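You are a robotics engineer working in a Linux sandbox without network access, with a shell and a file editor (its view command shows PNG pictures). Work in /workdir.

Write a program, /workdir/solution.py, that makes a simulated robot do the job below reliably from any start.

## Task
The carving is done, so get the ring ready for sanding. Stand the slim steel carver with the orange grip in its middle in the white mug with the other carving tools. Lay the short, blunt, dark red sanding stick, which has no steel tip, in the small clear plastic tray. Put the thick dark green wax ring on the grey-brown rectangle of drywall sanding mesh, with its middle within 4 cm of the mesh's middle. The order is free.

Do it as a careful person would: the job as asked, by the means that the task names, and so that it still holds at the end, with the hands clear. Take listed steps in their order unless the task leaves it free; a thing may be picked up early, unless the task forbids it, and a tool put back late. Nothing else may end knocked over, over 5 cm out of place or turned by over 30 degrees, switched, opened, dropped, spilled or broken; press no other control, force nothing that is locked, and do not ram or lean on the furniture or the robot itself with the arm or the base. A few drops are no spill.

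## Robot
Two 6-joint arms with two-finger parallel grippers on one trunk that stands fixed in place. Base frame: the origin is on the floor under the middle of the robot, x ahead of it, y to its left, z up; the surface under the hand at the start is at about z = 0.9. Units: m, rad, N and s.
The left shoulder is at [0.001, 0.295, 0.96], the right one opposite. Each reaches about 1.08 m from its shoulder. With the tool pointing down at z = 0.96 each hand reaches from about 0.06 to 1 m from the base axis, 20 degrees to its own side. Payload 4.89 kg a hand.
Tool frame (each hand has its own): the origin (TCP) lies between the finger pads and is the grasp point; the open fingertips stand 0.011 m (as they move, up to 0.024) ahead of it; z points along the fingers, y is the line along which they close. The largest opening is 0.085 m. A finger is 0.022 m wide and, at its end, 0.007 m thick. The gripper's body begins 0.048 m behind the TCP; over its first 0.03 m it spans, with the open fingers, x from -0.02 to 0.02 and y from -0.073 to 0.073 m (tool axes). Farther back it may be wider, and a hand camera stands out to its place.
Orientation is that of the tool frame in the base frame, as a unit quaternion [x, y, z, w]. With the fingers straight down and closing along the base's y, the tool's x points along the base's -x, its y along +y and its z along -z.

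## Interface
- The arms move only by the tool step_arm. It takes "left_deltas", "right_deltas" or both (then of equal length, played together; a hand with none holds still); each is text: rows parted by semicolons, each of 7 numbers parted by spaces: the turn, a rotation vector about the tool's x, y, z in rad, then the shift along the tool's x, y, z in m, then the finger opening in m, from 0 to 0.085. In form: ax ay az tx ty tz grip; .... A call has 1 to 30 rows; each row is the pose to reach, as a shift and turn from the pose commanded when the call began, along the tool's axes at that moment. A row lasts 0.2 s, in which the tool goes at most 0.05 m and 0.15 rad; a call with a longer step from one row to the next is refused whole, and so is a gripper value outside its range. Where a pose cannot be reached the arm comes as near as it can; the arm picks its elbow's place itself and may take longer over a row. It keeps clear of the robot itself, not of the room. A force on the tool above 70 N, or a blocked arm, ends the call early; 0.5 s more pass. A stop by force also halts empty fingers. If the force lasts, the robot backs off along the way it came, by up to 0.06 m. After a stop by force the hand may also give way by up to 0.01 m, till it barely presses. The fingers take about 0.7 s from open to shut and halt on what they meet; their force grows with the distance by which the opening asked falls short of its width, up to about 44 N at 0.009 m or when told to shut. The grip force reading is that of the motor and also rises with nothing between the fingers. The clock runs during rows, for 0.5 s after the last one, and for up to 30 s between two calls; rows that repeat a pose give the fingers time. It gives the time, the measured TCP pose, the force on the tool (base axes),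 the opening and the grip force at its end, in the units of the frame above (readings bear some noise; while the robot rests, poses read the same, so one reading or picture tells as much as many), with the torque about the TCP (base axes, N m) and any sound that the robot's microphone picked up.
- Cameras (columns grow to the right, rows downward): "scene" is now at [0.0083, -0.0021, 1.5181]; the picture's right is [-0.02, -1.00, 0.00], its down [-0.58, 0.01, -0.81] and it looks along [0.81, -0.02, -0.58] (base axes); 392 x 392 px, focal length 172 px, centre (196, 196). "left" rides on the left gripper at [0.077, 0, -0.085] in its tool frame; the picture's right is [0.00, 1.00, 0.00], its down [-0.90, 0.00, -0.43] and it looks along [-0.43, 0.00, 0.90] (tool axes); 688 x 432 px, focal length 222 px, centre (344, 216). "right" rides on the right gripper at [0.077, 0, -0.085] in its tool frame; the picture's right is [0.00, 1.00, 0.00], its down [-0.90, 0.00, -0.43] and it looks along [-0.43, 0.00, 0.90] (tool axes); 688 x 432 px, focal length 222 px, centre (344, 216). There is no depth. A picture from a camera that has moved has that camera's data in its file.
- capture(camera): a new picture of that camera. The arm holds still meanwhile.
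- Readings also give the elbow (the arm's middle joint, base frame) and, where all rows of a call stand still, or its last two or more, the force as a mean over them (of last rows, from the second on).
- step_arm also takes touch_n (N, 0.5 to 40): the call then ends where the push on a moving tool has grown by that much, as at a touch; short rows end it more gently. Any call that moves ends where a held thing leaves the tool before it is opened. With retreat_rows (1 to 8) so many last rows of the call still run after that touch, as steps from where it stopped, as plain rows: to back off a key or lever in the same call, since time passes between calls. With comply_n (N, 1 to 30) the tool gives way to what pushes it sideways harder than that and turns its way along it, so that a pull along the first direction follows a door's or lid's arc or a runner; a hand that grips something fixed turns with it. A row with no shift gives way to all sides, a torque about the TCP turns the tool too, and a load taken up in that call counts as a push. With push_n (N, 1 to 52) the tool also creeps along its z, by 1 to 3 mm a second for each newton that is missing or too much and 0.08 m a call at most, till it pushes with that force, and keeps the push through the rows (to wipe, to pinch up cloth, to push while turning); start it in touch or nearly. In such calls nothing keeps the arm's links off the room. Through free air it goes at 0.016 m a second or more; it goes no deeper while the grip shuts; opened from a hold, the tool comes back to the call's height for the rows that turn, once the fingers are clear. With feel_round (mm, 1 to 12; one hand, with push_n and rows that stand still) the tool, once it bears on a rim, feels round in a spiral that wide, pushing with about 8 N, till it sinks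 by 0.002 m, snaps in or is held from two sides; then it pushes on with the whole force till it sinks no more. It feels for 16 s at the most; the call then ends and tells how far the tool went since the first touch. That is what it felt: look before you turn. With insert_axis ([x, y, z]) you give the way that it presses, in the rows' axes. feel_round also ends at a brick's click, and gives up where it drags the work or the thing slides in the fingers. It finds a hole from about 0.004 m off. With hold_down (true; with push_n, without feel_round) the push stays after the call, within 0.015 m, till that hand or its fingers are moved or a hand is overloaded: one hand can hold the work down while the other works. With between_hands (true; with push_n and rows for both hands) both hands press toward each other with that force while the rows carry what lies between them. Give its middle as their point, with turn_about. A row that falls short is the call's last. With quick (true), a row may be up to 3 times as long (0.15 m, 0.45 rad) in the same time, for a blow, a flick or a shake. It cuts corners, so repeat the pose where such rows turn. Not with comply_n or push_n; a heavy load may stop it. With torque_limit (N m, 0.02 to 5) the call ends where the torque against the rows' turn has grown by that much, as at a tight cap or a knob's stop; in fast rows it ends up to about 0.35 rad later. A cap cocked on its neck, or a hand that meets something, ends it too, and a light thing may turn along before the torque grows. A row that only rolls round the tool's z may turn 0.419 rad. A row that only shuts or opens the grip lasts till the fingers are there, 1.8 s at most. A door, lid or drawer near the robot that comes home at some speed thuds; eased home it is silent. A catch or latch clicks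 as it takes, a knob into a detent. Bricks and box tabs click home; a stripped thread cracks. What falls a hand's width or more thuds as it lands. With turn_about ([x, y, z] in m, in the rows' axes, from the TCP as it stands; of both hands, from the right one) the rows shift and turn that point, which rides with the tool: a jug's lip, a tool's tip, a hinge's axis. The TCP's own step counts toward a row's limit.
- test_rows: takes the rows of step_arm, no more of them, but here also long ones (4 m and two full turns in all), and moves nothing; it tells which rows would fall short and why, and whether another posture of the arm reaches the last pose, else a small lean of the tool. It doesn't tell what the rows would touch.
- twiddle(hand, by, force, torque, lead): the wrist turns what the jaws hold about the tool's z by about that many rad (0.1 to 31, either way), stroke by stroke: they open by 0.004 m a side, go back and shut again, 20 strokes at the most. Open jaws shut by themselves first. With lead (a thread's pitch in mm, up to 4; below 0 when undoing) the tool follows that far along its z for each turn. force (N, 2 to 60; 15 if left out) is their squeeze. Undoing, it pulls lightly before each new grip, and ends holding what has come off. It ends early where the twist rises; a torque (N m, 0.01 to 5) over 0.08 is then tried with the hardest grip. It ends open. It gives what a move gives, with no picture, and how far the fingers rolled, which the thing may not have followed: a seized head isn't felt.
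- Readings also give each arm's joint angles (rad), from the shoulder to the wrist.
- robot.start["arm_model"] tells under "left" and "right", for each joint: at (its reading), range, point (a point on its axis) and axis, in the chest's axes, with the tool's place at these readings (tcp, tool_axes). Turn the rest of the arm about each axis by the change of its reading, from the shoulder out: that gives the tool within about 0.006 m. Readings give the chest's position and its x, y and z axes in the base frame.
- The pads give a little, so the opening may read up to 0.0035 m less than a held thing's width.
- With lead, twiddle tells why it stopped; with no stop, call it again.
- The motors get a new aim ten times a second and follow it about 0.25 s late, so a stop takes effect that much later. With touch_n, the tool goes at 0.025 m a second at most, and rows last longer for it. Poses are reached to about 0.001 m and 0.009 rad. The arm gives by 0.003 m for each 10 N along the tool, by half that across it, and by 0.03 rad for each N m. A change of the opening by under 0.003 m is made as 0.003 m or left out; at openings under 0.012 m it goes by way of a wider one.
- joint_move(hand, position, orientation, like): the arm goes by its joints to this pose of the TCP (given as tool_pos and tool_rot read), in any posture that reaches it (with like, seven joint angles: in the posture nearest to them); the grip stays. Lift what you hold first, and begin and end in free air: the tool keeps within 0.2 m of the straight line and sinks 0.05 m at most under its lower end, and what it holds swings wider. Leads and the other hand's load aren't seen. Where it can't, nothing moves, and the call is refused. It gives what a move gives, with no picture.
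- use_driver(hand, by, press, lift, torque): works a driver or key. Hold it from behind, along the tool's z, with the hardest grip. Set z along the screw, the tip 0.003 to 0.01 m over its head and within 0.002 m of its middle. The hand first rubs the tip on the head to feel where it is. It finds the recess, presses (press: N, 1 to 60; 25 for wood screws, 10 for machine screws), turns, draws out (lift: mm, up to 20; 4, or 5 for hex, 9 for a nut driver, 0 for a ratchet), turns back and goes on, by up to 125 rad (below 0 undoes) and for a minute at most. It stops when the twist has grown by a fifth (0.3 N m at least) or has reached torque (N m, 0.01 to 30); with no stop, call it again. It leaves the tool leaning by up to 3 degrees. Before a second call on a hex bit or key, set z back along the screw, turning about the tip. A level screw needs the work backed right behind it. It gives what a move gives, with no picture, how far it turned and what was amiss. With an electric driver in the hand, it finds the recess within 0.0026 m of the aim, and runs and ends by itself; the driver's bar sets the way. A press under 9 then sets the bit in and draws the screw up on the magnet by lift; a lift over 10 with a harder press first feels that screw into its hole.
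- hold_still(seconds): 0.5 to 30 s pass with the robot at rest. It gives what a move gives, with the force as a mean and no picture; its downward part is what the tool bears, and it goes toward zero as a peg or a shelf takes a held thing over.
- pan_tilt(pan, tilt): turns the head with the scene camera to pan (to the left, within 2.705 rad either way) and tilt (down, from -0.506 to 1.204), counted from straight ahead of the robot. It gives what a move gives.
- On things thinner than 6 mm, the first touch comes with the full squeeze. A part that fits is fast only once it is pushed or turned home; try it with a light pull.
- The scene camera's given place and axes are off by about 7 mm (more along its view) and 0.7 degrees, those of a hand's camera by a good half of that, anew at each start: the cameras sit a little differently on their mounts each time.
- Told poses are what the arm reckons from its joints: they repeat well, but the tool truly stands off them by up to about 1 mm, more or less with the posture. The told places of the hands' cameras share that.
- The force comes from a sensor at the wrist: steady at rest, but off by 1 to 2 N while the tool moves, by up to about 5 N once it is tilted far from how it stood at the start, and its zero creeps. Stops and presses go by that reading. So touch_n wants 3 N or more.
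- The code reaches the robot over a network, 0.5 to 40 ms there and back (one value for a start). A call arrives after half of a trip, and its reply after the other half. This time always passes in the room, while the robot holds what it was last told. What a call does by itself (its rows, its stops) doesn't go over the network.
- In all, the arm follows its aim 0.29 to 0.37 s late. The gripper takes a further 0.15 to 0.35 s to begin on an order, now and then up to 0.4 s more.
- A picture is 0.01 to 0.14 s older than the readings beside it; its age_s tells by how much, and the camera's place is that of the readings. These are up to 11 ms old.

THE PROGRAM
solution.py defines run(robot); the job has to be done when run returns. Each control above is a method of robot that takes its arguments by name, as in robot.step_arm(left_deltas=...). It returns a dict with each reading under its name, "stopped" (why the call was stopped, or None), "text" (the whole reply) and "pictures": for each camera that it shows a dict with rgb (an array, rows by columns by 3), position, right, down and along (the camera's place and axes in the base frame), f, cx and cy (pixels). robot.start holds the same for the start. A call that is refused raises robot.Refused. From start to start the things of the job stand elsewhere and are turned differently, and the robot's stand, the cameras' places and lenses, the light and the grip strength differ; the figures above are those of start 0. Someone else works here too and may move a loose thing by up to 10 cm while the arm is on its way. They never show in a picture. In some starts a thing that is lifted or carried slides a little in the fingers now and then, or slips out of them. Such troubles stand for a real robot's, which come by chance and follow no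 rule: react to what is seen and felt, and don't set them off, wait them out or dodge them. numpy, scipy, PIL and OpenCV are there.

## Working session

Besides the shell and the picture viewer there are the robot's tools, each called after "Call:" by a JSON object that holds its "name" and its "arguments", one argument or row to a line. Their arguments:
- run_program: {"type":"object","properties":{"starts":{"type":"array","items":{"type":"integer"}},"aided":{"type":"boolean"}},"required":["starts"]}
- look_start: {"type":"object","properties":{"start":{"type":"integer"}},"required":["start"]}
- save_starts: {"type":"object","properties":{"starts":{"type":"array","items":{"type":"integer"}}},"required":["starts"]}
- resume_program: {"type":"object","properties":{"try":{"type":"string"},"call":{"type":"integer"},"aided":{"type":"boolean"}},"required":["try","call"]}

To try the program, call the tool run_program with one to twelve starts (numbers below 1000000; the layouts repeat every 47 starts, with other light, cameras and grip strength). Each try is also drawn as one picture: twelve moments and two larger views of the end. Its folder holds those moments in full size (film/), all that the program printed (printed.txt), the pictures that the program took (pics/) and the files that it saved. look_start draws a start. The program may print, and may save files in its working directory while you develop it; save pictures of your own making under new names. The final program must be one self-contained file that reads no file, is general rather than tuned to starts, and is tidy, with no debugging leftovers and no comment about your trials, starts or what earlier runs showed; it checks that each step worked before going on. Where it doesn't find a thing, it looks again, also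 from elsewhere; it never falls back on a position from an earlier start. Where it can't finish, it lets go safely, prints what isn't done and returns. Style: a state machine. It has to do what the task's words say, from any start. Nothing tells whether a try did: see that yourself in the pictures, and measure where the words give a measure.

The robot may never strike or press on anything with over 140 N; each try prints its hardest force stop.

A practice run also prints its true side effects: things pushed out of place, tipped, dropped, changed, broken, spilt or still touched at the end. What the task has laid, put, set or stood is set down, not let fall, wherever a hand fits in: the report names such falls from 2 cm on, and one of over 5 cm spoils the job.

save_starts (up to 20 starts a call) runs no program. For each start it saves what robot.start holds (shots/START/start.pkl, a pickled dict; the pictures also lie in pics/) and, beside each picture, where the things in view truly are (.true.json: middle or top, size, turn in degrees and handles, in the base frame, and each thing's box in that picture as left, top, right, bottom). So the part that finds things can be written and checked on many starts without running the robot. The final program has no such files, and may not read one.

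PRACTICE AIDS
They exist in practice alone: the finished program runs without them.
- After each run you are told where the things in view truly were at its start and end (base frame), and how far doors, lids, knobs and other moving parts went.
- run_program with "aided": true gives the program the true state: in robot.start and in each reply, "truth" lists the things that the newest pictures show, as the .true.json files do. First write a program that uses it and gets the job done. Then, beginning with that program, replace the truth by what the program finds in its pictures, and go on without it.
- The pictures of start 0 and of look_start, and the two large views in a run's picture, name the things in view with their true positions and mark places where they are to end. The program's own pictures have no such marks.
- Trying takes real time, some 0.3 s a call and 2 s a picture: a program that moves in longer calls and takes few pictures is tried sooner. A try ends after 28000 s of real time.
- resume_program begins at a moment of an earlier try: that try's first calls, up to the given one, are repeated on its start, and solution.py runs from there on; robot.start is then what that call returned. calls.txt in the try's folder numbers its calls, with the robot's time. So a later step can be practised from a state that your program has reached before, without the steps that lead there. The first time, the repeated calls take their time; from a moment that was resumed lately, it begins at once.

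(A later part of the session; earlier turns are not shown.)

View /workdir/dev/a.png

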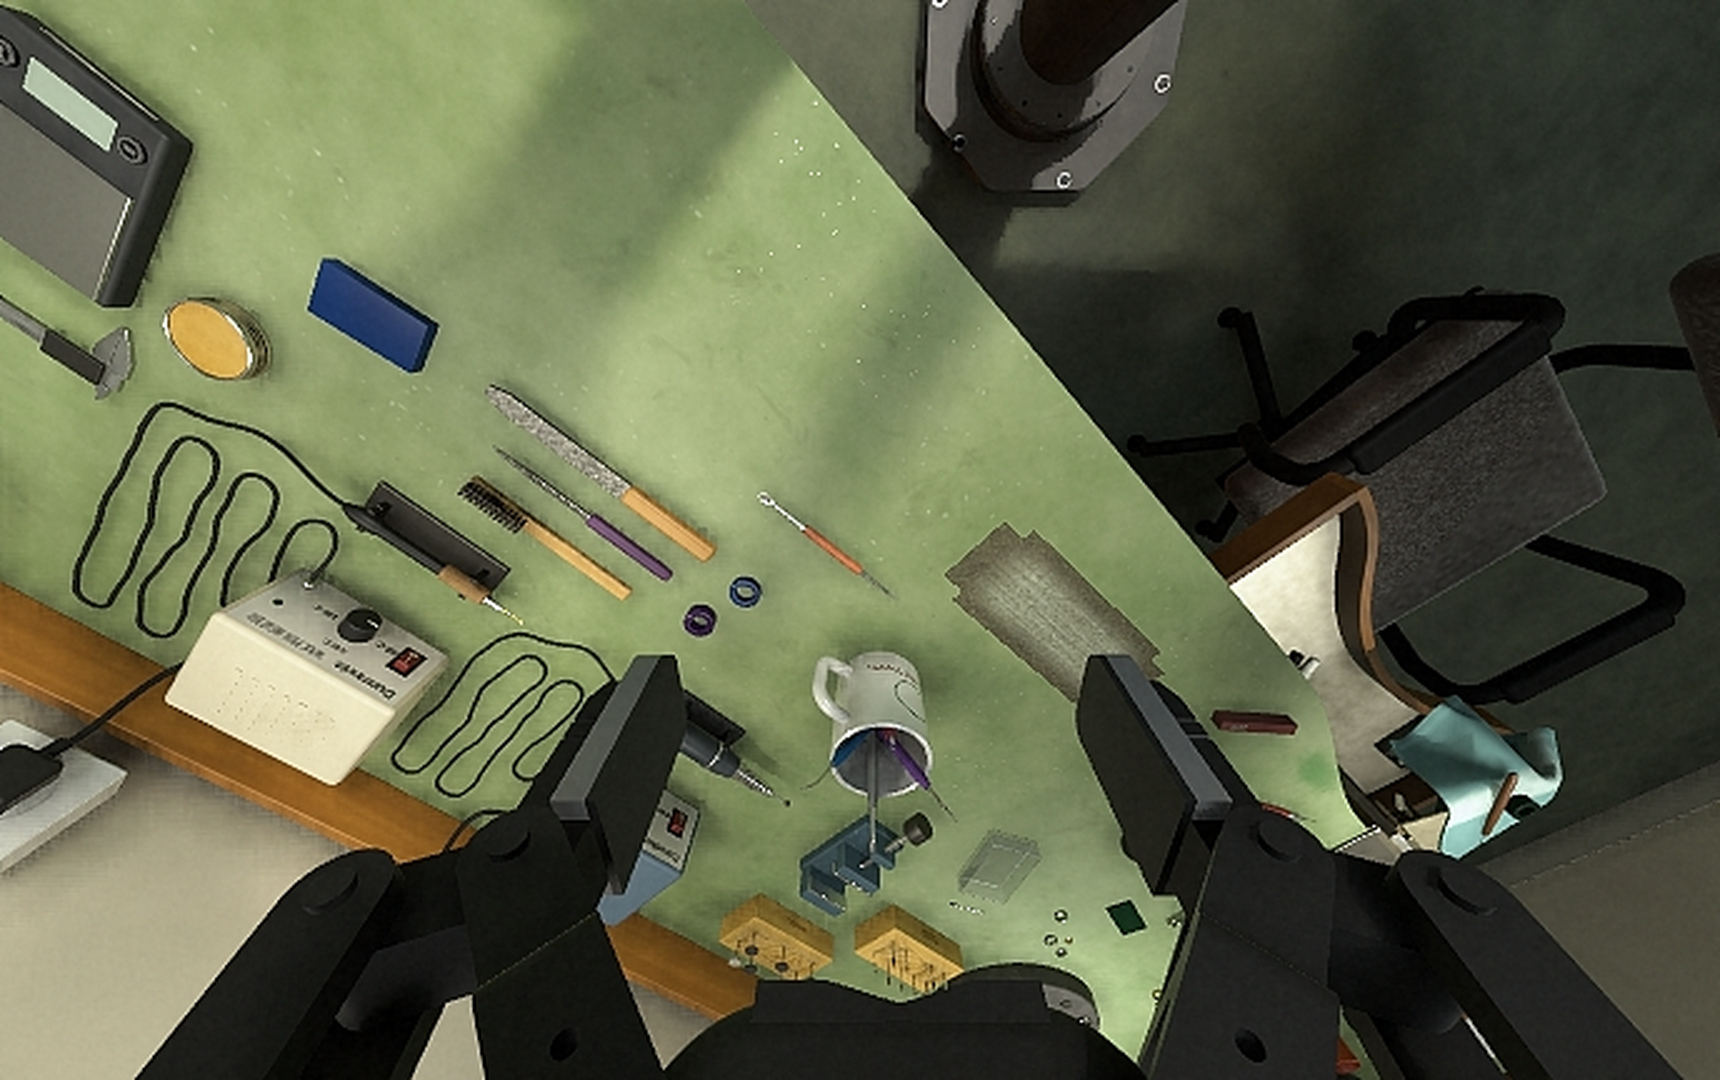

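View /workdir/dev/b.png

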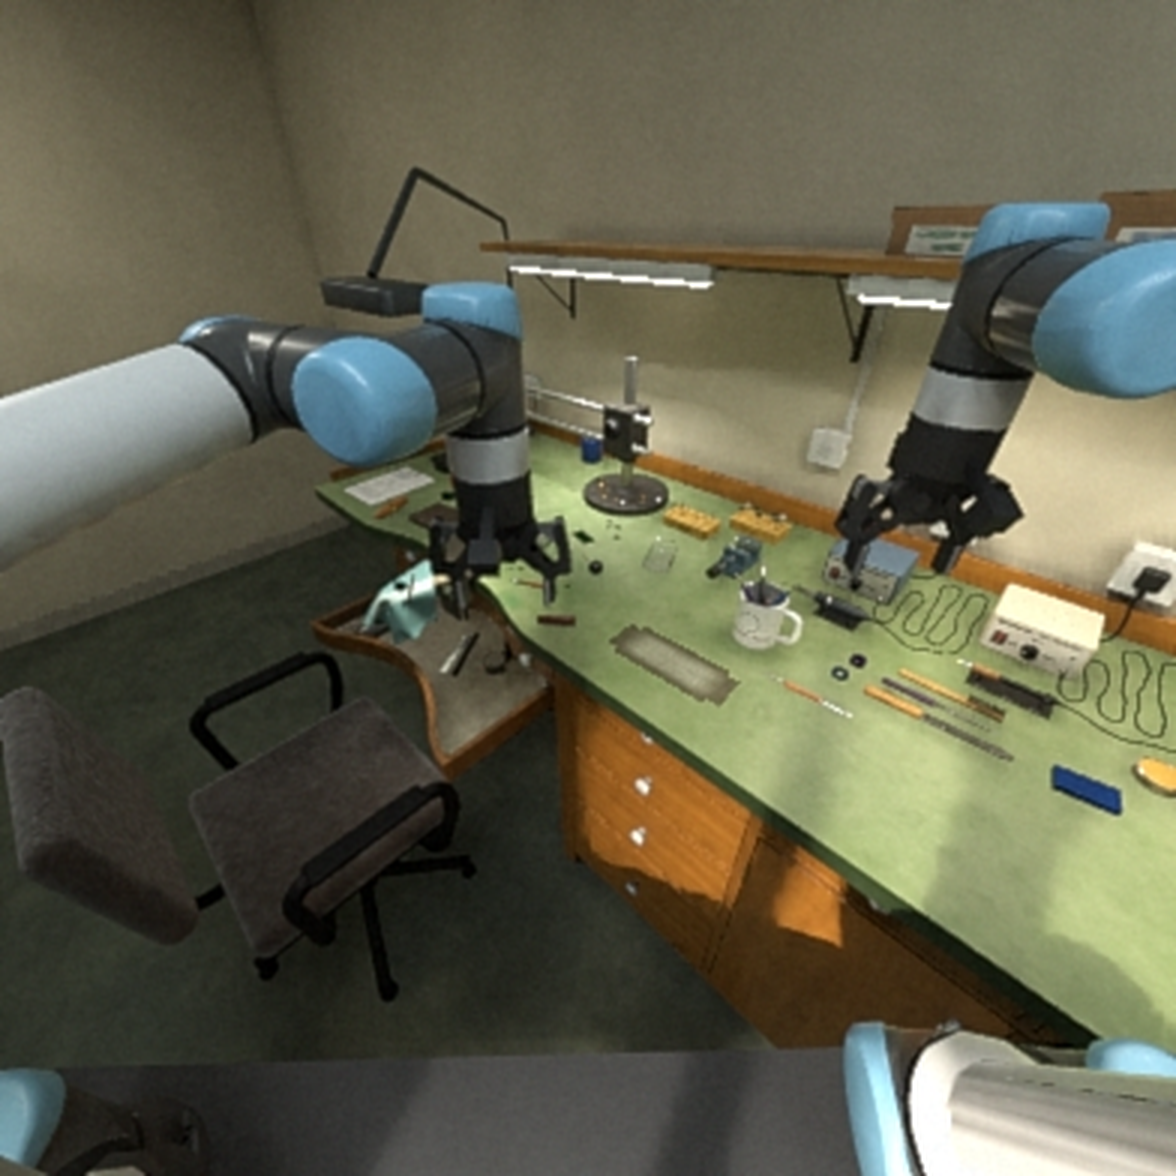

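```bash
cd /workdir; cat > dev/kin.py <<'E'
import numpy as np, pickle
from scipy.spatial.transform import Rotation as Rot
def zero_model(m):
    at=np.array(m['at']);P=np.array(m['point']);A=np.array(m['axis'])
    tcp=np.array(m['tcp']);T=np.array(m['tool_axes'])
    for i in range(7):
        if i==2: continue
        R=Rot.from_rotvec(-at[i]*A[i]/np.linalg.norm(A[i])).as_matrix()
        o=P[i].copy()
        P[i+1:]=(P[i+1:]-o)@R.T+o; A[i+1:]=A[i+1:]@R.T
        tcp=R@(tcp-o)+o; T=T@R.T
    return P,A,tcp,T
if __name__=='__main__':
    np.set_printoptions(precision=4,suppress=True)
    for s in (0,14):
        d=pickle.load(open(f'/workdir/shots/{s}/start.pkl','rb'))
        print(d['chest position'],d['chest axes'],d['head pan, tilt'],[ (k,v['f'],v['cx'],v['cy']) for k,v in d['pictures'].items()])
        for h in ('left','right'):
            for x in zero_model(d['arm_model'][h]): print(x)
    for s in range(0,50,4):
        d=pickle.load(open(f'/workdir/shots/{s}/start.pkl','rb'))
        print(d['chest position'],d['head pan, tilt'],[ (k,v['f'],v['cx'],v['cy'],v['rgb'].shape) for k,v in d['pictures'].items()])
E
python3 dev/kin.py; python3 - <<'E'
from PIL import Image
W=Image.new('RGB',(688*3,432*3))
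for i,s in enumerate((3,9,14,19,24,28,35,37,43)):
    W.paste(Image.open(f'/workdir/shots/{s}/pics/000_right.png').rotate(180),((i%3)*688,(i//3)*432))
W.save('/workdir/dev/a.png')
E
```

```text
[0.0001, 0.0001, 0.9602] [[1.0, 0.0002, 0.0], [-0.0002, 1.0, 0.0], [0.0, 0.0, 1.0]] [-0.023, 0.621] [('scene', 172.0, 196.0, 196.0), ('right', 222.0, 344.0, 216.0), ('left', 222.0, 344.0, 216.0)]
[[0.06   0.42   0.    ]
 [0.06   0.282  0.    ]
 [0.06   0.282  0.    ]
 [0.06   0.4131 0.425 ]
 [0.0601 0.413  0.8171]
 [0.06   0.286  0.8171]
 [0.1601 0.186  0.8171]]
[[ 0.      0.     -1.    ]
 [-0.      1.      0.    ]
 [ 0.      0.      0.    ]
 [-0.      1.      0.    ]
 [ 0.     -1.     -0.    ]
 [ 1.      0.     -0.0001]
 [ 0.      1.      0.    ]]
[0.16   0.044  0.8171]
[[-1.      0.      0.0001]
 [-0.0001  0.     -1.    ]
 [-0.     -1.     -0.    ]]
[[ 0.06   -0.42    0.    ]
 [ 0.06   -0.282   0.    ]
 [ 0.06   -0.282   0.    ]
 [ 0.06   -0.413   0.425 ]
 [ 0.0601 -0.413   0.817 ]
 [ 0.0601 -0.286   0.817 ]
 [ 0.1601 -0.186   0.8171]]
[[ 0.      0.      1.    ]
 [ 0.      1.      0.    ]
 [ 0.      0.      0.    ]
 [ 0.      1.      0.    ]
 [-0.     -1.      0.    ]
 [-1.      0.      0.0001]
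 [ 0.0001  1.     -0.0001]]
[ 0.1602 -0.044   0.8171]
[[-1.      0.0001  0.    ]
 [ 0.      0.0001  1.    ]
 [ 0.0001  1.     -0.0001]]
[0.0, 0.0001, 0.9603] [[1.0, 0.0002, 0.0], [-0.0002, 1.0, 0.0], [0.0, 0.0, 1.0]] [-0.147, 0.716] [('scene', 165.9, 196.0, 196.0), ('right', 222.0, 344.0, 216.0), ('left', 222.0, 344.0, 216.0)]
[[0.06   0.42   0.    ]
 [0.06   0.282  0.    ]
 [0.06   0.282  0.    ]
 [0.06   0.413  0.425 ]
 [0.0599 0.413  0.8169]
 [0.0599 0.286  0.8169]
 [0.1599 0.1861 0.817 ]]
[[ 0.      0.     -1.    ]
 [ 0.0001  1.      0.    ]
 [ 0.      0.      0.    ]
 [ 0.0001  1.     -0.    ]
 [-0.0001 -1.      0.    ]
 [ 1.     -0.0001 -0.    ]
 [ 0.0001  1.     -0.0001]]
[0.16  0.044 0.817]
[[-1.      0.0001 -0.    ]
 [ 0.     -0.0001 -1.    ]
 [-0.0001 -1.      0.0001]]
[[ 0.06   -0.42    0.    ]
 [ 0.0601 -0.282   0.    ]
 [ 0.0601 -0.282   0.    ]
 [ 0.06   -0.413   0.425 ]
 [ 0.0599 -0.413   0.817 ]
 [ 0.0599 -0.286   0.817 ]
 [ 0.1599 -0.186   0.817 ]]
[[ 0.      0.      1.    ]
 [ 0.      1.      0.    ]
 [ 0.      0.      0.    ]
 [ 0.      1.     -0.    ]
 [-0.     -1.      0.    ]
 [-1.      0.     -0.0001]
 [ 0.      1.     -0.0001]]
[ 0.1599 -0.0439  0.817 ]
[[-1.      0.     -0.0002]
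 [-0.0002  0.0001  1.    ]
 [ 0.      1.     -0.0001]]
[0.0001, 0.0001, 0.9602] [-0.023, 0.621] [('scene', 172.0, 196.0, 196.0, (392, 392, 3)), ('right', 222.0, 344.0, 216.0, (432, 688, 3)), ('left', 222.0, 344.0, 216.0, (432, 688, 3))]
[0.0, -0.0001, 0.96] [-0.141, 0.829] [('scene', 154.3, 196.0, 196.0, (392, 392, 3)), ('right', 222.0, 344.0, 216.0, (432, 688, 3)), ('left', 222.0, 344.0, 216.0, (432, 688, 3))]
[0.0002, 0.0001, 0.96] [-0.188, 0.583] [('scene', 175.1, 196.0, 196.0, (392, 392, 3)), ('right', 222.0, 344.0, 216.0, (432, 688, 3)), ('left', 222.0, 344.0, 216.0, (432, 688, 3))]
[-0.0001, 0.0002, 0.9599] [-0.072, 0.813] [('scene', 162.9, 196.0, 196.0, (392, 392, 3)), ('right', 222.0, 344.0, 216.0, (432, 688, 3)), ('left', 222.0, 344.0, 216.0, (432, 688, 3))]
[-0.0001, -0.0, 0.9599] [-0.15, 0.822] [('scene', 169.7, 196.0, 196.0, (392, 392, 3)), ('right', 222.0, 344.0, 216.0, (432, 688, 3)), ('left', 222.0, 344.0, 216.0, (432, 688, 3))]
[0.0001, -0.0002, 0.9601] [-0.075, 0.733] [('scene', 173.8, 196.0, 196.0, (392, 392, 3)), ('right', 222.0, 344.0, 216.0, (432, 688, 3)), ('left', 222.0, 344.0, 216.0, (432, 688, 3))]
[-0.0002, -0.0001, 0.96] [0.059, 0.689] [('scene', 188.5, 196.0, 196.0, (392, 392, 3)), ('right', 222.0, 344.0, 216.0, (432, 688, 3)), ('left', 222.0, 344.0, 216.0, (432, 688, 3))]
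[-0.0, 0.0002, 0.96] [-0.066, 0.723] [('scene', 163.9, 196.0, 196.0, (392, 392, 3)), ('right', 222.0, 344.0, 216.0, (432, 688, 3)), ('left', 222.0, 344.0, 216.0, (432, 688, 3))]
[0.0002, 0.0, 0.96] [-0.152, 0.661] [('scene', 194.9, 196.0, 196.0, (392, 392, 3)), ('right', 222.0, 344.0, 216.0, (432, 688, 3)), ('left', 222.0, 344.0, 216.0, (432, 688, 3))]
[0.0001, -0.0002, 0.96] [0.091, 0.625] [('scene', 172.2, 196.0, 196.0, (392, 392, 3)), ('right', 222.0, 344.0, 216.0, (432, 688, 3)), ('left', 222.0, 344.0, 216.0, (432, 688, 3))]
[-0.0001, -0.0001, 0.9599] [-0.119, 0.611] [('scene', 173.6, 196.0, 196.0, (392, 392, 3)), ('right', 222.0, 344.0, 216.0, (432, 688, 3)), ('left', 222.0, 344.0, 216.0, (432, 688, 3))]
[-0.0001, 0.0, 0.96] [-0.099, 0.778] [('scene', 193.6, 196.0, 196.0, (392, 392, 3)), ('right', 222.0, 344.0, 216.0, (432, 688, 3)), ('left', 222.0, 344.0, 216.0, (432, 688, 3))]
[0.0, 0.0, 0.96] [-0.284, 0.665] [('scene', 152.6, 196.0, 196.0, (392, 392, 3)), ('right', 222.0, 344.0, 216.0, (432, 688, 3)), ('left', 222.0, 344.0, 216.0, (432, 688, 3))]
```

View /workdir/dev/a.png

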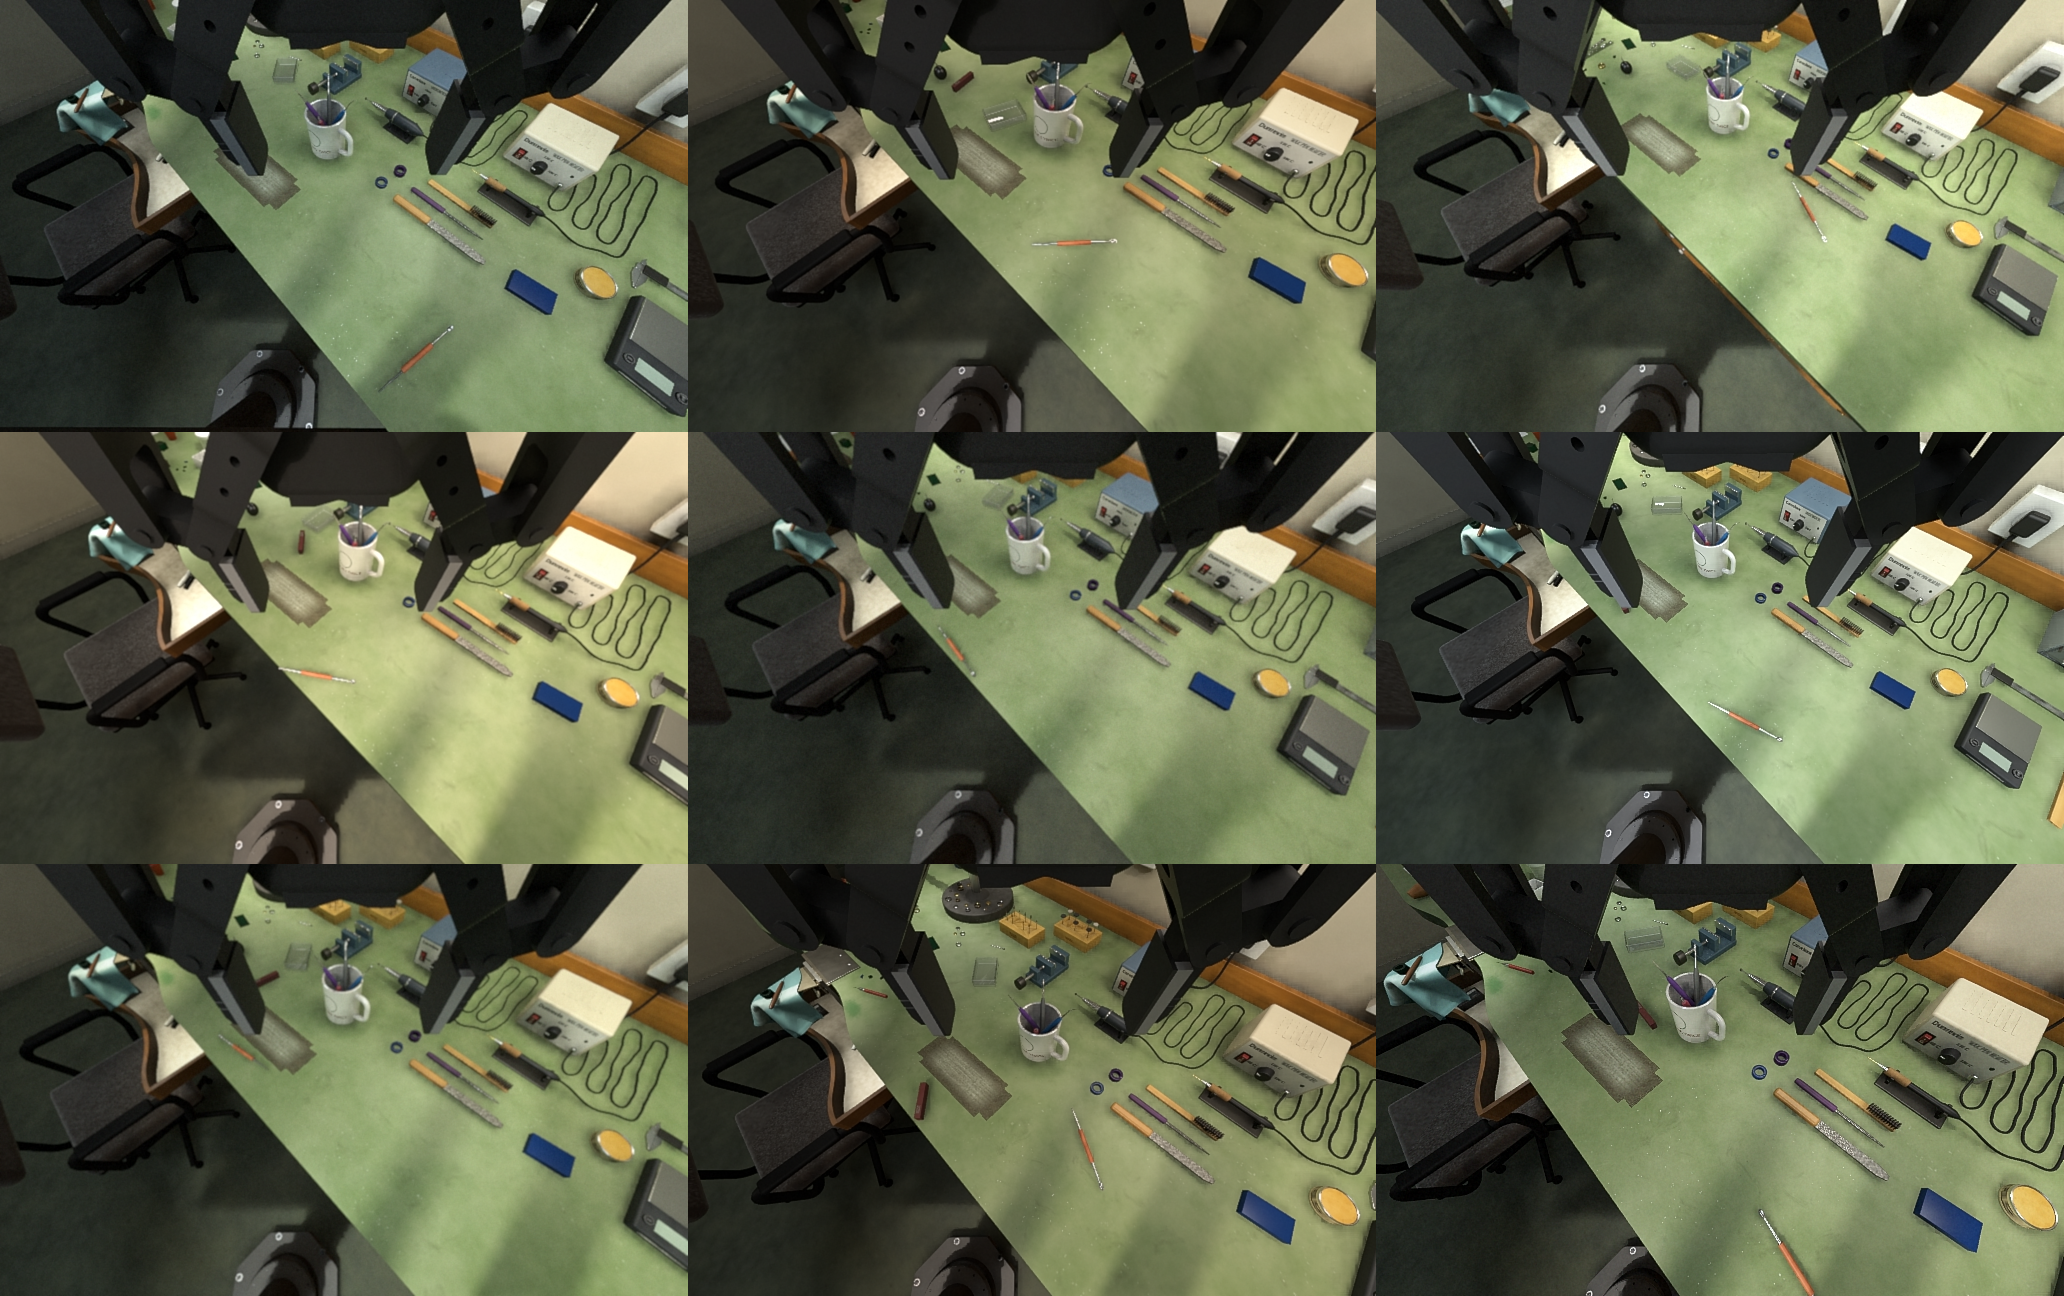

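```bash
cd /workdir; cat > dev/base.py <<'E'
import pickle
import numpy as np
from scipy.spatial.transform import Rotation as Rot

MIRROR = np.diag([1.0, -1.0, 1.0])
T0 = np.array([[-1.0, 0, 0], [0, 0, 1], [0, 1, 0]])
BASE = np.array([0.06, -0.42, 0.96])
def rx(a): return Rot.from_rotvec([a,0,0]).as_matrix()
def ry(a): return Rot.from_rotvec([0,a,0]).as_matrix()
def rz(a): return Rot.from_rotvec([0,0,a]).as_matrix()
DOWN = np.diag([-1.0, 1.0, -1.0])

def ik(hand, p, R):
    p=np.asarray(p,float)
    if hand == 'left': p, R = MIRROR @ p, MIRROR @ R @ MIRROR
    w = p - 0.242 * R[:, 2] - BASE
    r = np.hypot(w[0], w[1])
    q1 = np.arctan2(w[1], w[0]) - np.arcsin(0.134 / r)
    R1 = rz(q1); w = R1.T @ w; L = R1.T @ R
    q6 = np.arccos(L[1, 2]); a = np.arctan2(-L[0, 2], -L[2, 2])
    x, z = w[0] - 0.1 * np.cos(a), w[2] + 0.1 * np.sin(a)
    c = (x * x + z * z - 0.425 ** 2 - 0.392 ** 2) / (2 * 0.425 * 0.392)
    if c > 1: return None
    q4 = np.arccos(c)
    q2 = np.arctan2(x, z) - np.arctan2(0.392 * np.sin(q4), 0.425 + 0.392 * np.cos(q4))
    Y = (ry(a) @ rx(-q6)).T @ L @ T0.T
    return np.array([q1, q2, 0, q4, q2 + q4 - a, q6, np.arctan2(Y[0, 2], Y[0, 0])])

class Bot:
    def __init__(s, robot):
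        s.r = robot; s.last = robot.start; s.grip = dict(left=0.085, right=0.085); s.log=[]
    def pose(s, h):
        return np.array(s.last[h + '_tool_pos']), Rot.from_quat(s.last[h + '_tool_rot']).as_matrix()
    def move(s, h, p, R=None, grip=None, step=0.04, **kw):
        p0, R0 = s.pose(h)
        if R is None: R = R0
        if grip is not None: s.grip[h] = grip
        d = R0.T @ (np.asarray(p) - p0); w = Rot.from_matrix(R0.T @ R).as_rotvec()
        n = int(max(np.linalg.norm(d) / step, np.linalg.norm(w) / 0.14)) + 1
        n = min(n,30)
        rows = ';'.join(' '.join('%.5f' % v for v in [*(w * k / n), *(d * k / n), s.grip[h]]) for k in range(1, n + 1))
        s.last = s.r.step_arm(**{h + '_deltas': rows}, **kw)
        p1,R1=s.pose(h)
        print('move',h,np.round(p,3),'err',np.round(p1-p,4),round(Rot.from_matrix(R1.T@R).magnitude(),4),s.last['stopped'],s.last[h+'_joint angles'],list(s.last.get('pictures',{})))
        return s.last
    def snap(s, c, name):
        r = s.r.capture(camera=c)
        s.log.append(dict(name=name, cam=c, pic=r['pictures'][c], truth=r.get('truth'), pose=None if c=='scene' else s.pose(c)))
        pickle.dump(s.log, open('log.pkl', 'wb'))
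        return r
E
cat > dev/probe1.py <<'E'
def run(robot):
    b = Bot(robot)
    print(robot.start.keys()); print(robot.start['truth'])
    print(ik('right',*b.pose('right')), ik('left',*b.pose('left')))
    b.move('right', [0.58,-0.365,0.99], DOWN); print(b.last['text']); r=b.snap('right','carver'); print(r['text'], r.keys())
    b.move('right', [0.6,-0.33,1.12], DOWN); b.snap('right','mug0')
    b.move('right', [0.79,-0.325,1.08], DOWN); b.snap('right','mug1')
    b.move('right', [0.72,-0.325,1.08], DOWN); b.snap('right','mug2')
    b.move('right', [0.80,-0.15,1.10], ry(-0.3)@DOWN); b.snap('right','over')
    b.move('right', [0.95,-0.17,1.03], ry(-0.35)@DOWN); b.snap('right','tray')
    b.move('right', [0.80,0.0,1.02], ry(-0.1)@DOWN); b.snap('right','stick')
    b.move('right', [0.6,-0.2,1.15], DOWN)
    b.move('right', [0.6,-0.3,1.3], ry(-1.0)@DOWN); b.snap('right','fwd')
    b.move('left', [0.6,0.35,1.3], ry(-1.0)@DOWN); b.snap('left','fwd')
    b.move('left', [0.7,0.35,1.15], ry(-0.3)@DOWN); b.snap('left','ring0')
    b.move('left', [0.88,0.37,1.0], ry(-0.2)@DOWN); b.snap('left','ring1')
    b.move('left', [0.95,0.37,1.0], ry(-0.2)@DOWN); b.snap('left','ring2')
    b.move('left', [0.82,0.37,0.97], ry(-0.4)@DOWN); b.snap('left','ring3')
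    b.snap('scene','scene')
E
cat dev/base.py dev/probe1.py > solution.py
```

```text
(no output)
```

Call:
{"name": "run_program", "arguments": {
  "starts": [0],
  "aided": true
}}

```text
start 0: the program ran to its end; ended at 26 s after 28 calls; force stops 0; side effects: none; picture: runs/004_start0/film.png
truly, at the start (base frame, m): spoon carver middle [0.578, -0.365, 0.904], turned -131.0 degrees; mug top [0.721, -0.325, 0.906], turned -135.0 degrees; sanding stick middle [0.764, 0.04, 0.908], turned 176.0 degrees; clear box top [0.98, -0.186, 0.904], turned 159.0 degrees; wax ring blank middle [0.891, 0.37, 0.902], turned -115.0 degrees; drywall sanding screen middle [0.658, -0.163, 0.9], its own corners [[0.686, -0.063, 0.9], [0.561, -0.198, 0.9], [0.629, -0.262, 0.9], [0.754, -0.127, 0.9]], 100% lying open; wax carver middle [0.712, -0.341, 0.972], turned -121.0 degrees; wax carver middle [0.706, -0.319, 0.972], turned -116.0 degrees; flat wax file middle [0.514, -0.54, 0.906], turned -133.0 degrees; wax ring blank middle [0.619, -0.442, 0.904], turned -135.0 degrees; wax carver middle [0.736, -0.332, 0.972], turned -115.0 degrees; wax carver middle [0.731, -0.311, 0.973], turned -117.0 degrees; tool mug middle [0.708, -0.338, 0.948], turned -135.0 degrees; round file middle [0.546, -0.564, 0.906], turned -134.0 degrees; wax ring blank middle [0.647, -0.484, 0.906], turned -135.0 degrees; bench brush middle [0.569, -0.597, 0.909], turned -135.0 degrees
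truly, at the end (base frame, m): spoon carver middle [0.578, -0.365, 0.904], turned -131.0 degrees; mug top [0.721, -0.325, 0.906], turned -135.0 degrees; sanding stick middle [0.764, 0.04, 0.908], turned 176.0 degrees; clear box top [0.98, -0.186, 0.904], turned 159.0 degrees; wax ring blank middle [0.891, 0.37, 0.902], turned -115.0 degrees; drywall sanding screen middle [0.658, -0.163, 0.9], its own corners [[0.686, -0.063, 0.9], [0.561, -0.198, 0.9], [0.629, -0.262, 0.9], [0.754, -0.127, 0.9]], 100% lying open; needle tool middle [0.905, 0.351, 0.9], turned 8.0 degrees; washcloth middle [0.893, 0.379, 0.855], its own corners [[0.89, 0.425, 0.802], [0.856, 0.394, 0.772], [0.891, 0.31, 0.805], [0.997, 0.336, 0.846]], 36% lying open; thumb screw middle [0.929, 0.288, 0.868], turned to 0.0 degrees (shut 0.0, open 360.0); wax chip middle [0.954, 0.148, 0.901], turned 7.0 degrees; wax chip middle [0.951, 0.123, 0.902], turned -64.0 degrees; pin drill middle [0.894, 0.107, 0.904], turned 70.0 degrees; wax chip middle [0.948, 0.092, 0.901], turned -19.0 degrees; nylon burnishing stick middle [0.94, 0.299, 0.665], turned 163.0 degrees; ring size stick middle [0.94, 0.274, 0.665], turned 168.0 degrees; round bench block middle [0.897, 0.199, 0.67], turned -135.0 degrees
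truly, parts that move: vice screw turns from 0 (shut) to 3060 (open) degrees: 0 at the start, 0 to 0 on the way, 0 at the end; vice jaw slides from 0 (shut) to 34 (open) mm: 0 at the start, 0 to 0 on the way, 0 at the end; micromotor switch turns from 0 (shut) to -24 (open) degrees: -0 at the start, -0 to -0 on the way, -0 at the end; ball bur turns from 0 (shut) to 360 (open) degrees: 0 at the start, 0 to 0 on the way, 0 at the end; pencil drawer slides from 0 (shut) to 280 (open) mm: 0 at the start, 0 to 0 on the way, 0 at the end; tweezer leg turns from 0 (shut) to 5 (open) degrees: -0 at the start, -0 to -0 on the way, -0 at the end; top stack drawer slides from 0 (shut) to 340 (open) mm: 0 at the start, 0 to 0 on the way, 0 at the end; thumb screw turns from 0 (shut) to 360 (open) degrees: 0 at the start, 0 to 0 on the way, 0 at the end
962, 1.573, -0.152] []
t: 2.3
left_tool_pos: [0.4682, 0.0772, 1.186]
left_tool_rot: [0.0, 1.0, 0.0, 0.0]
left_wrist_force: [-0.3, -0.2, 0.0]
left_torque: [0.04, -0.05, 0.0]
left_finger_gap: 0.0852
left_gripper_force: 0.1
left_joint angles: [0.445, 0.063, 0.0, 1.396, 1.459, 1.571, 0.445]
left_elbow: [0.0809, 0.4019, 1.3839]
right_tool_pos: [0.5802, -0.3645, 0.9905]
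right_tool_rot: [0.0, 1.0, 0.0, -0.001]
right_wrist_force: [-0.2, 0.8, 0.1]
right_torque: [-0.1, -0.03, 0.04]
right_finger_gap: 0.0852
right_gripper_force: 0.1
right_joint angles: [-0.152, 0.105, 0.0, 1.859, 1.962, 1.573, -0.152]
right_elbow: [0.1049, -0.4201, 1.3831]
right joints allow a turn about the tool's z of: [3.142, -2.793]
chest position: [0.0002, 0.0001, 0.9602]
chest axes: [[1.0, 0.0, 0.0], [0.0, 1.0, 0.0], [0.0, 0.0, 1.0]]
head pan, tilt: [-0.023, 0.621]
taken dict_keys(['stopped', 'text', 'taken', 'truth', 'pictures'])
move right [ 0.6  -0.33  1.12] err [-0.0002 -0.0009 -0.0004] 0.002 None [-0.082, 0.093, 0.0, 1.534, 1.625, 1.573, -0.082] []
move right [ 0.79  -0.325  1.08 ] err [-0.0005  0.0004  0.0005] 0.006 None [-0.056, 0.576, 0.0, 0.979, 1.555, 1.566, -0.054] []
move right [ 0.72  -0.325  1.08 ] err [0.0006 0.0002 0.0001] 0.0063 None [-0.058, 0.391, 0.0, 1.26, 1.656, 1.573, -0.058] []
move right [ 0.8  -0.15  1.1 ] err [ 0.0006 -0.0005 -0.0012] 0.0093 None [0.199, 0.553, 0.0, 1.066, 1.908, 1.635, 0.192] []
move right [ 0.95 -0.17  1.03] err [-0.0006  0.0008  0.0014] 0.0063 None [0.14, 0.96, 0.0, 0.557, 1.864, 1.611, 0.133] []
move right [0.8  0.   1.02] err [ 0.0009  0.0003 -0.0012] 0.0082 None [0.37, 0.88, 0.0, 0.644, 1.625, 1.611, 0.367] []
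move right [ 0.6  -0.2   1.15] err [-0.0002 -0.0003  0.0007] 0.002 None [0.155, 0.178, 0.0, 1.356, 1.534, 1.571, 0.152] []
move right [ 0.6 -0.3  1.3] err [ 0.0005 -0.0002  0.0004] 0.0035 None [-0.042, -0.271, 0.0, 1.897, 2.623, 1.538, -0.019] []
move left [0.6  0.35 1.3 ] err [-0.0007  0.0004  0.0004] 0.0053 None [-0.201, -0.312, 0.0, 1.925, 2.599, 1.4, -0.112] []
move left [0.7  0.35 1.15] err [ 0.0008 -0.0002 -0.0003] 0.0041 None [-0.113, 0.166, 0.0, 1.477, 1.944, 1.534, -0.106] []
move left [0.88 0.37 1.  ] err [0.0002 0.0015 0.0001] 0.0046 None [-0.112, 0.714, 0.0, 1.019, 1.927, 1.548, -0.108] []
move left [0.95 0.37 1.  ] err [-0.0001 -0.0001  0.    ] 0.0104 None [-0.098, 0.934, 0.0, 0.628, 1.766, 1.559, -0.096] []
move left [0.82 0.37 0.97] err [-0.0001 -0.0003  0.0006] 0.0047 None [-0.127, 0.518, 0.0, 1.513, 2.428, 1.52, -0.115] []
```

```bash
cd /workdir; ls runs/004_start0 runs/004_start0/pics runs/004_start0/film; head -c 1500 runs/004_start0/calls.txt; grep -v "^\[{" runs/004_start0/printed.txt | head -4; cat > dev/mont.py <<'E'
import sys,pickle
from PIL import Image
def mont(ims,cols=2,scale=1.4,out='/workdir/dev/a.png'):
    ims=[Image.fromarray(i) for i in ims]
    w=int(max(i.width for i in ims)*scale);h=int(max(i.height for i in ims)*scale)
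    W=Image.new('RGB',(w*cols,h*((len(ims)+cols-1)//cols)))
    for k,i in enumerate(ims): W.paste(i.resize((int(i.width*scale),int(i.height*scale)),Image.LANCZOS),((k%cols)*w,(k//cols)*h))
    W.save(out)
if __name__=='__main__':
    L=pickle.load(open(sys.argv[1]+'/log.pkl','rb'))
    mont([L[int(k)]['pic']['rgb'][::-1,::-1] for k in sys.argv[3:]],out=sys.argv[2])
E
python3 dev/mont.py runs/004_start0 dev/a.png 0 2 3 5;  python3 dev/mont.py runs/004_start0 dev/b.png 6 10 11 12
```

```text
runs/004_start0:
calls.txt
film
film.png
log.pkl
pics
printed.txt
solution.py

runs/004_start0/film:
00_0s.png
01_6s.png
02_6s.png
03_12s.png
04_12s.png
05_19s.png
06_19s.png
07_26s.png
08_26s.png
09_26s.png
10_26s.png
11_26s.png

runs/004_start0/pics:
000_left.json
000_left.png
000_right.json
000_right.png
000_scene.json
000_scene.png
002_right.json
002_right.png
004_right.json
004_right.png
007_right.json
007_right.png
009_right.json
009_right.png
011_right.json
011_right.png
013_right.json
013_right.png
016_right.json
016_right.png
019_right.json
019_right.png
022_left.json
022_left.png
024_left.json
024_left.png
026_left.json
026_left.png
028_left.json
028_left.png
031_left.json
031_left.png
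032_scene.json
032_scene.png
1 2.3 s step_arm
2 2.3 s capture
3 3.8 s step_arm
4 3.8 s capture
5 5.5 s step_arm
6 5.5 s capture
7 6.9 s step_arm
8 6.9 s capture
9 8.6 s step_arm
10 8.6 s capture
11 10.3 s step_arm
12 10.3 s capture
13 12.2 s step_arm
14 12.2 s capture
15 14.5 s step_arm
16 16.8 s step_arm
17 16.8 s capture
18 19.3 s step_arm
19 19.3 s capture
20 21.1 s step_arm
21 21.1 s capture
22 23.0 s step_arm
23 23.0 s capture
24 24.2 s step_arm
25 24.2 s capture
26 25.7 s step_arm
27 25.7 s capture
28 25.8 s capture
dict_keys(['stopped', 'text', 't', 'left_tool_pos', 'left_tool_rot', 'left_wrist_force', 'left_torque', 'left_finger_gap', 'left_gripper_force', 'left_joint angles', 'left_elbow', 'right_tool_pos', 'right_tool_rot', 'right_wrist_force', 'right_torque', 'right_finger_gap', 'right_gripper_force', 'right_joint angles', 'right_elbow', 'chest position', 'chest axes', 'head pan, tilt', 'truth', 'pictures', 'arm_model'])
[-0.12950957 -0.24371957  0.          1.53955537  1.29411084  1.57303787
 -0.12950763] [0.4444225  0.06212525 0.         1.39665152 1.45877676 1.57079633
 0.4444225 ]
```

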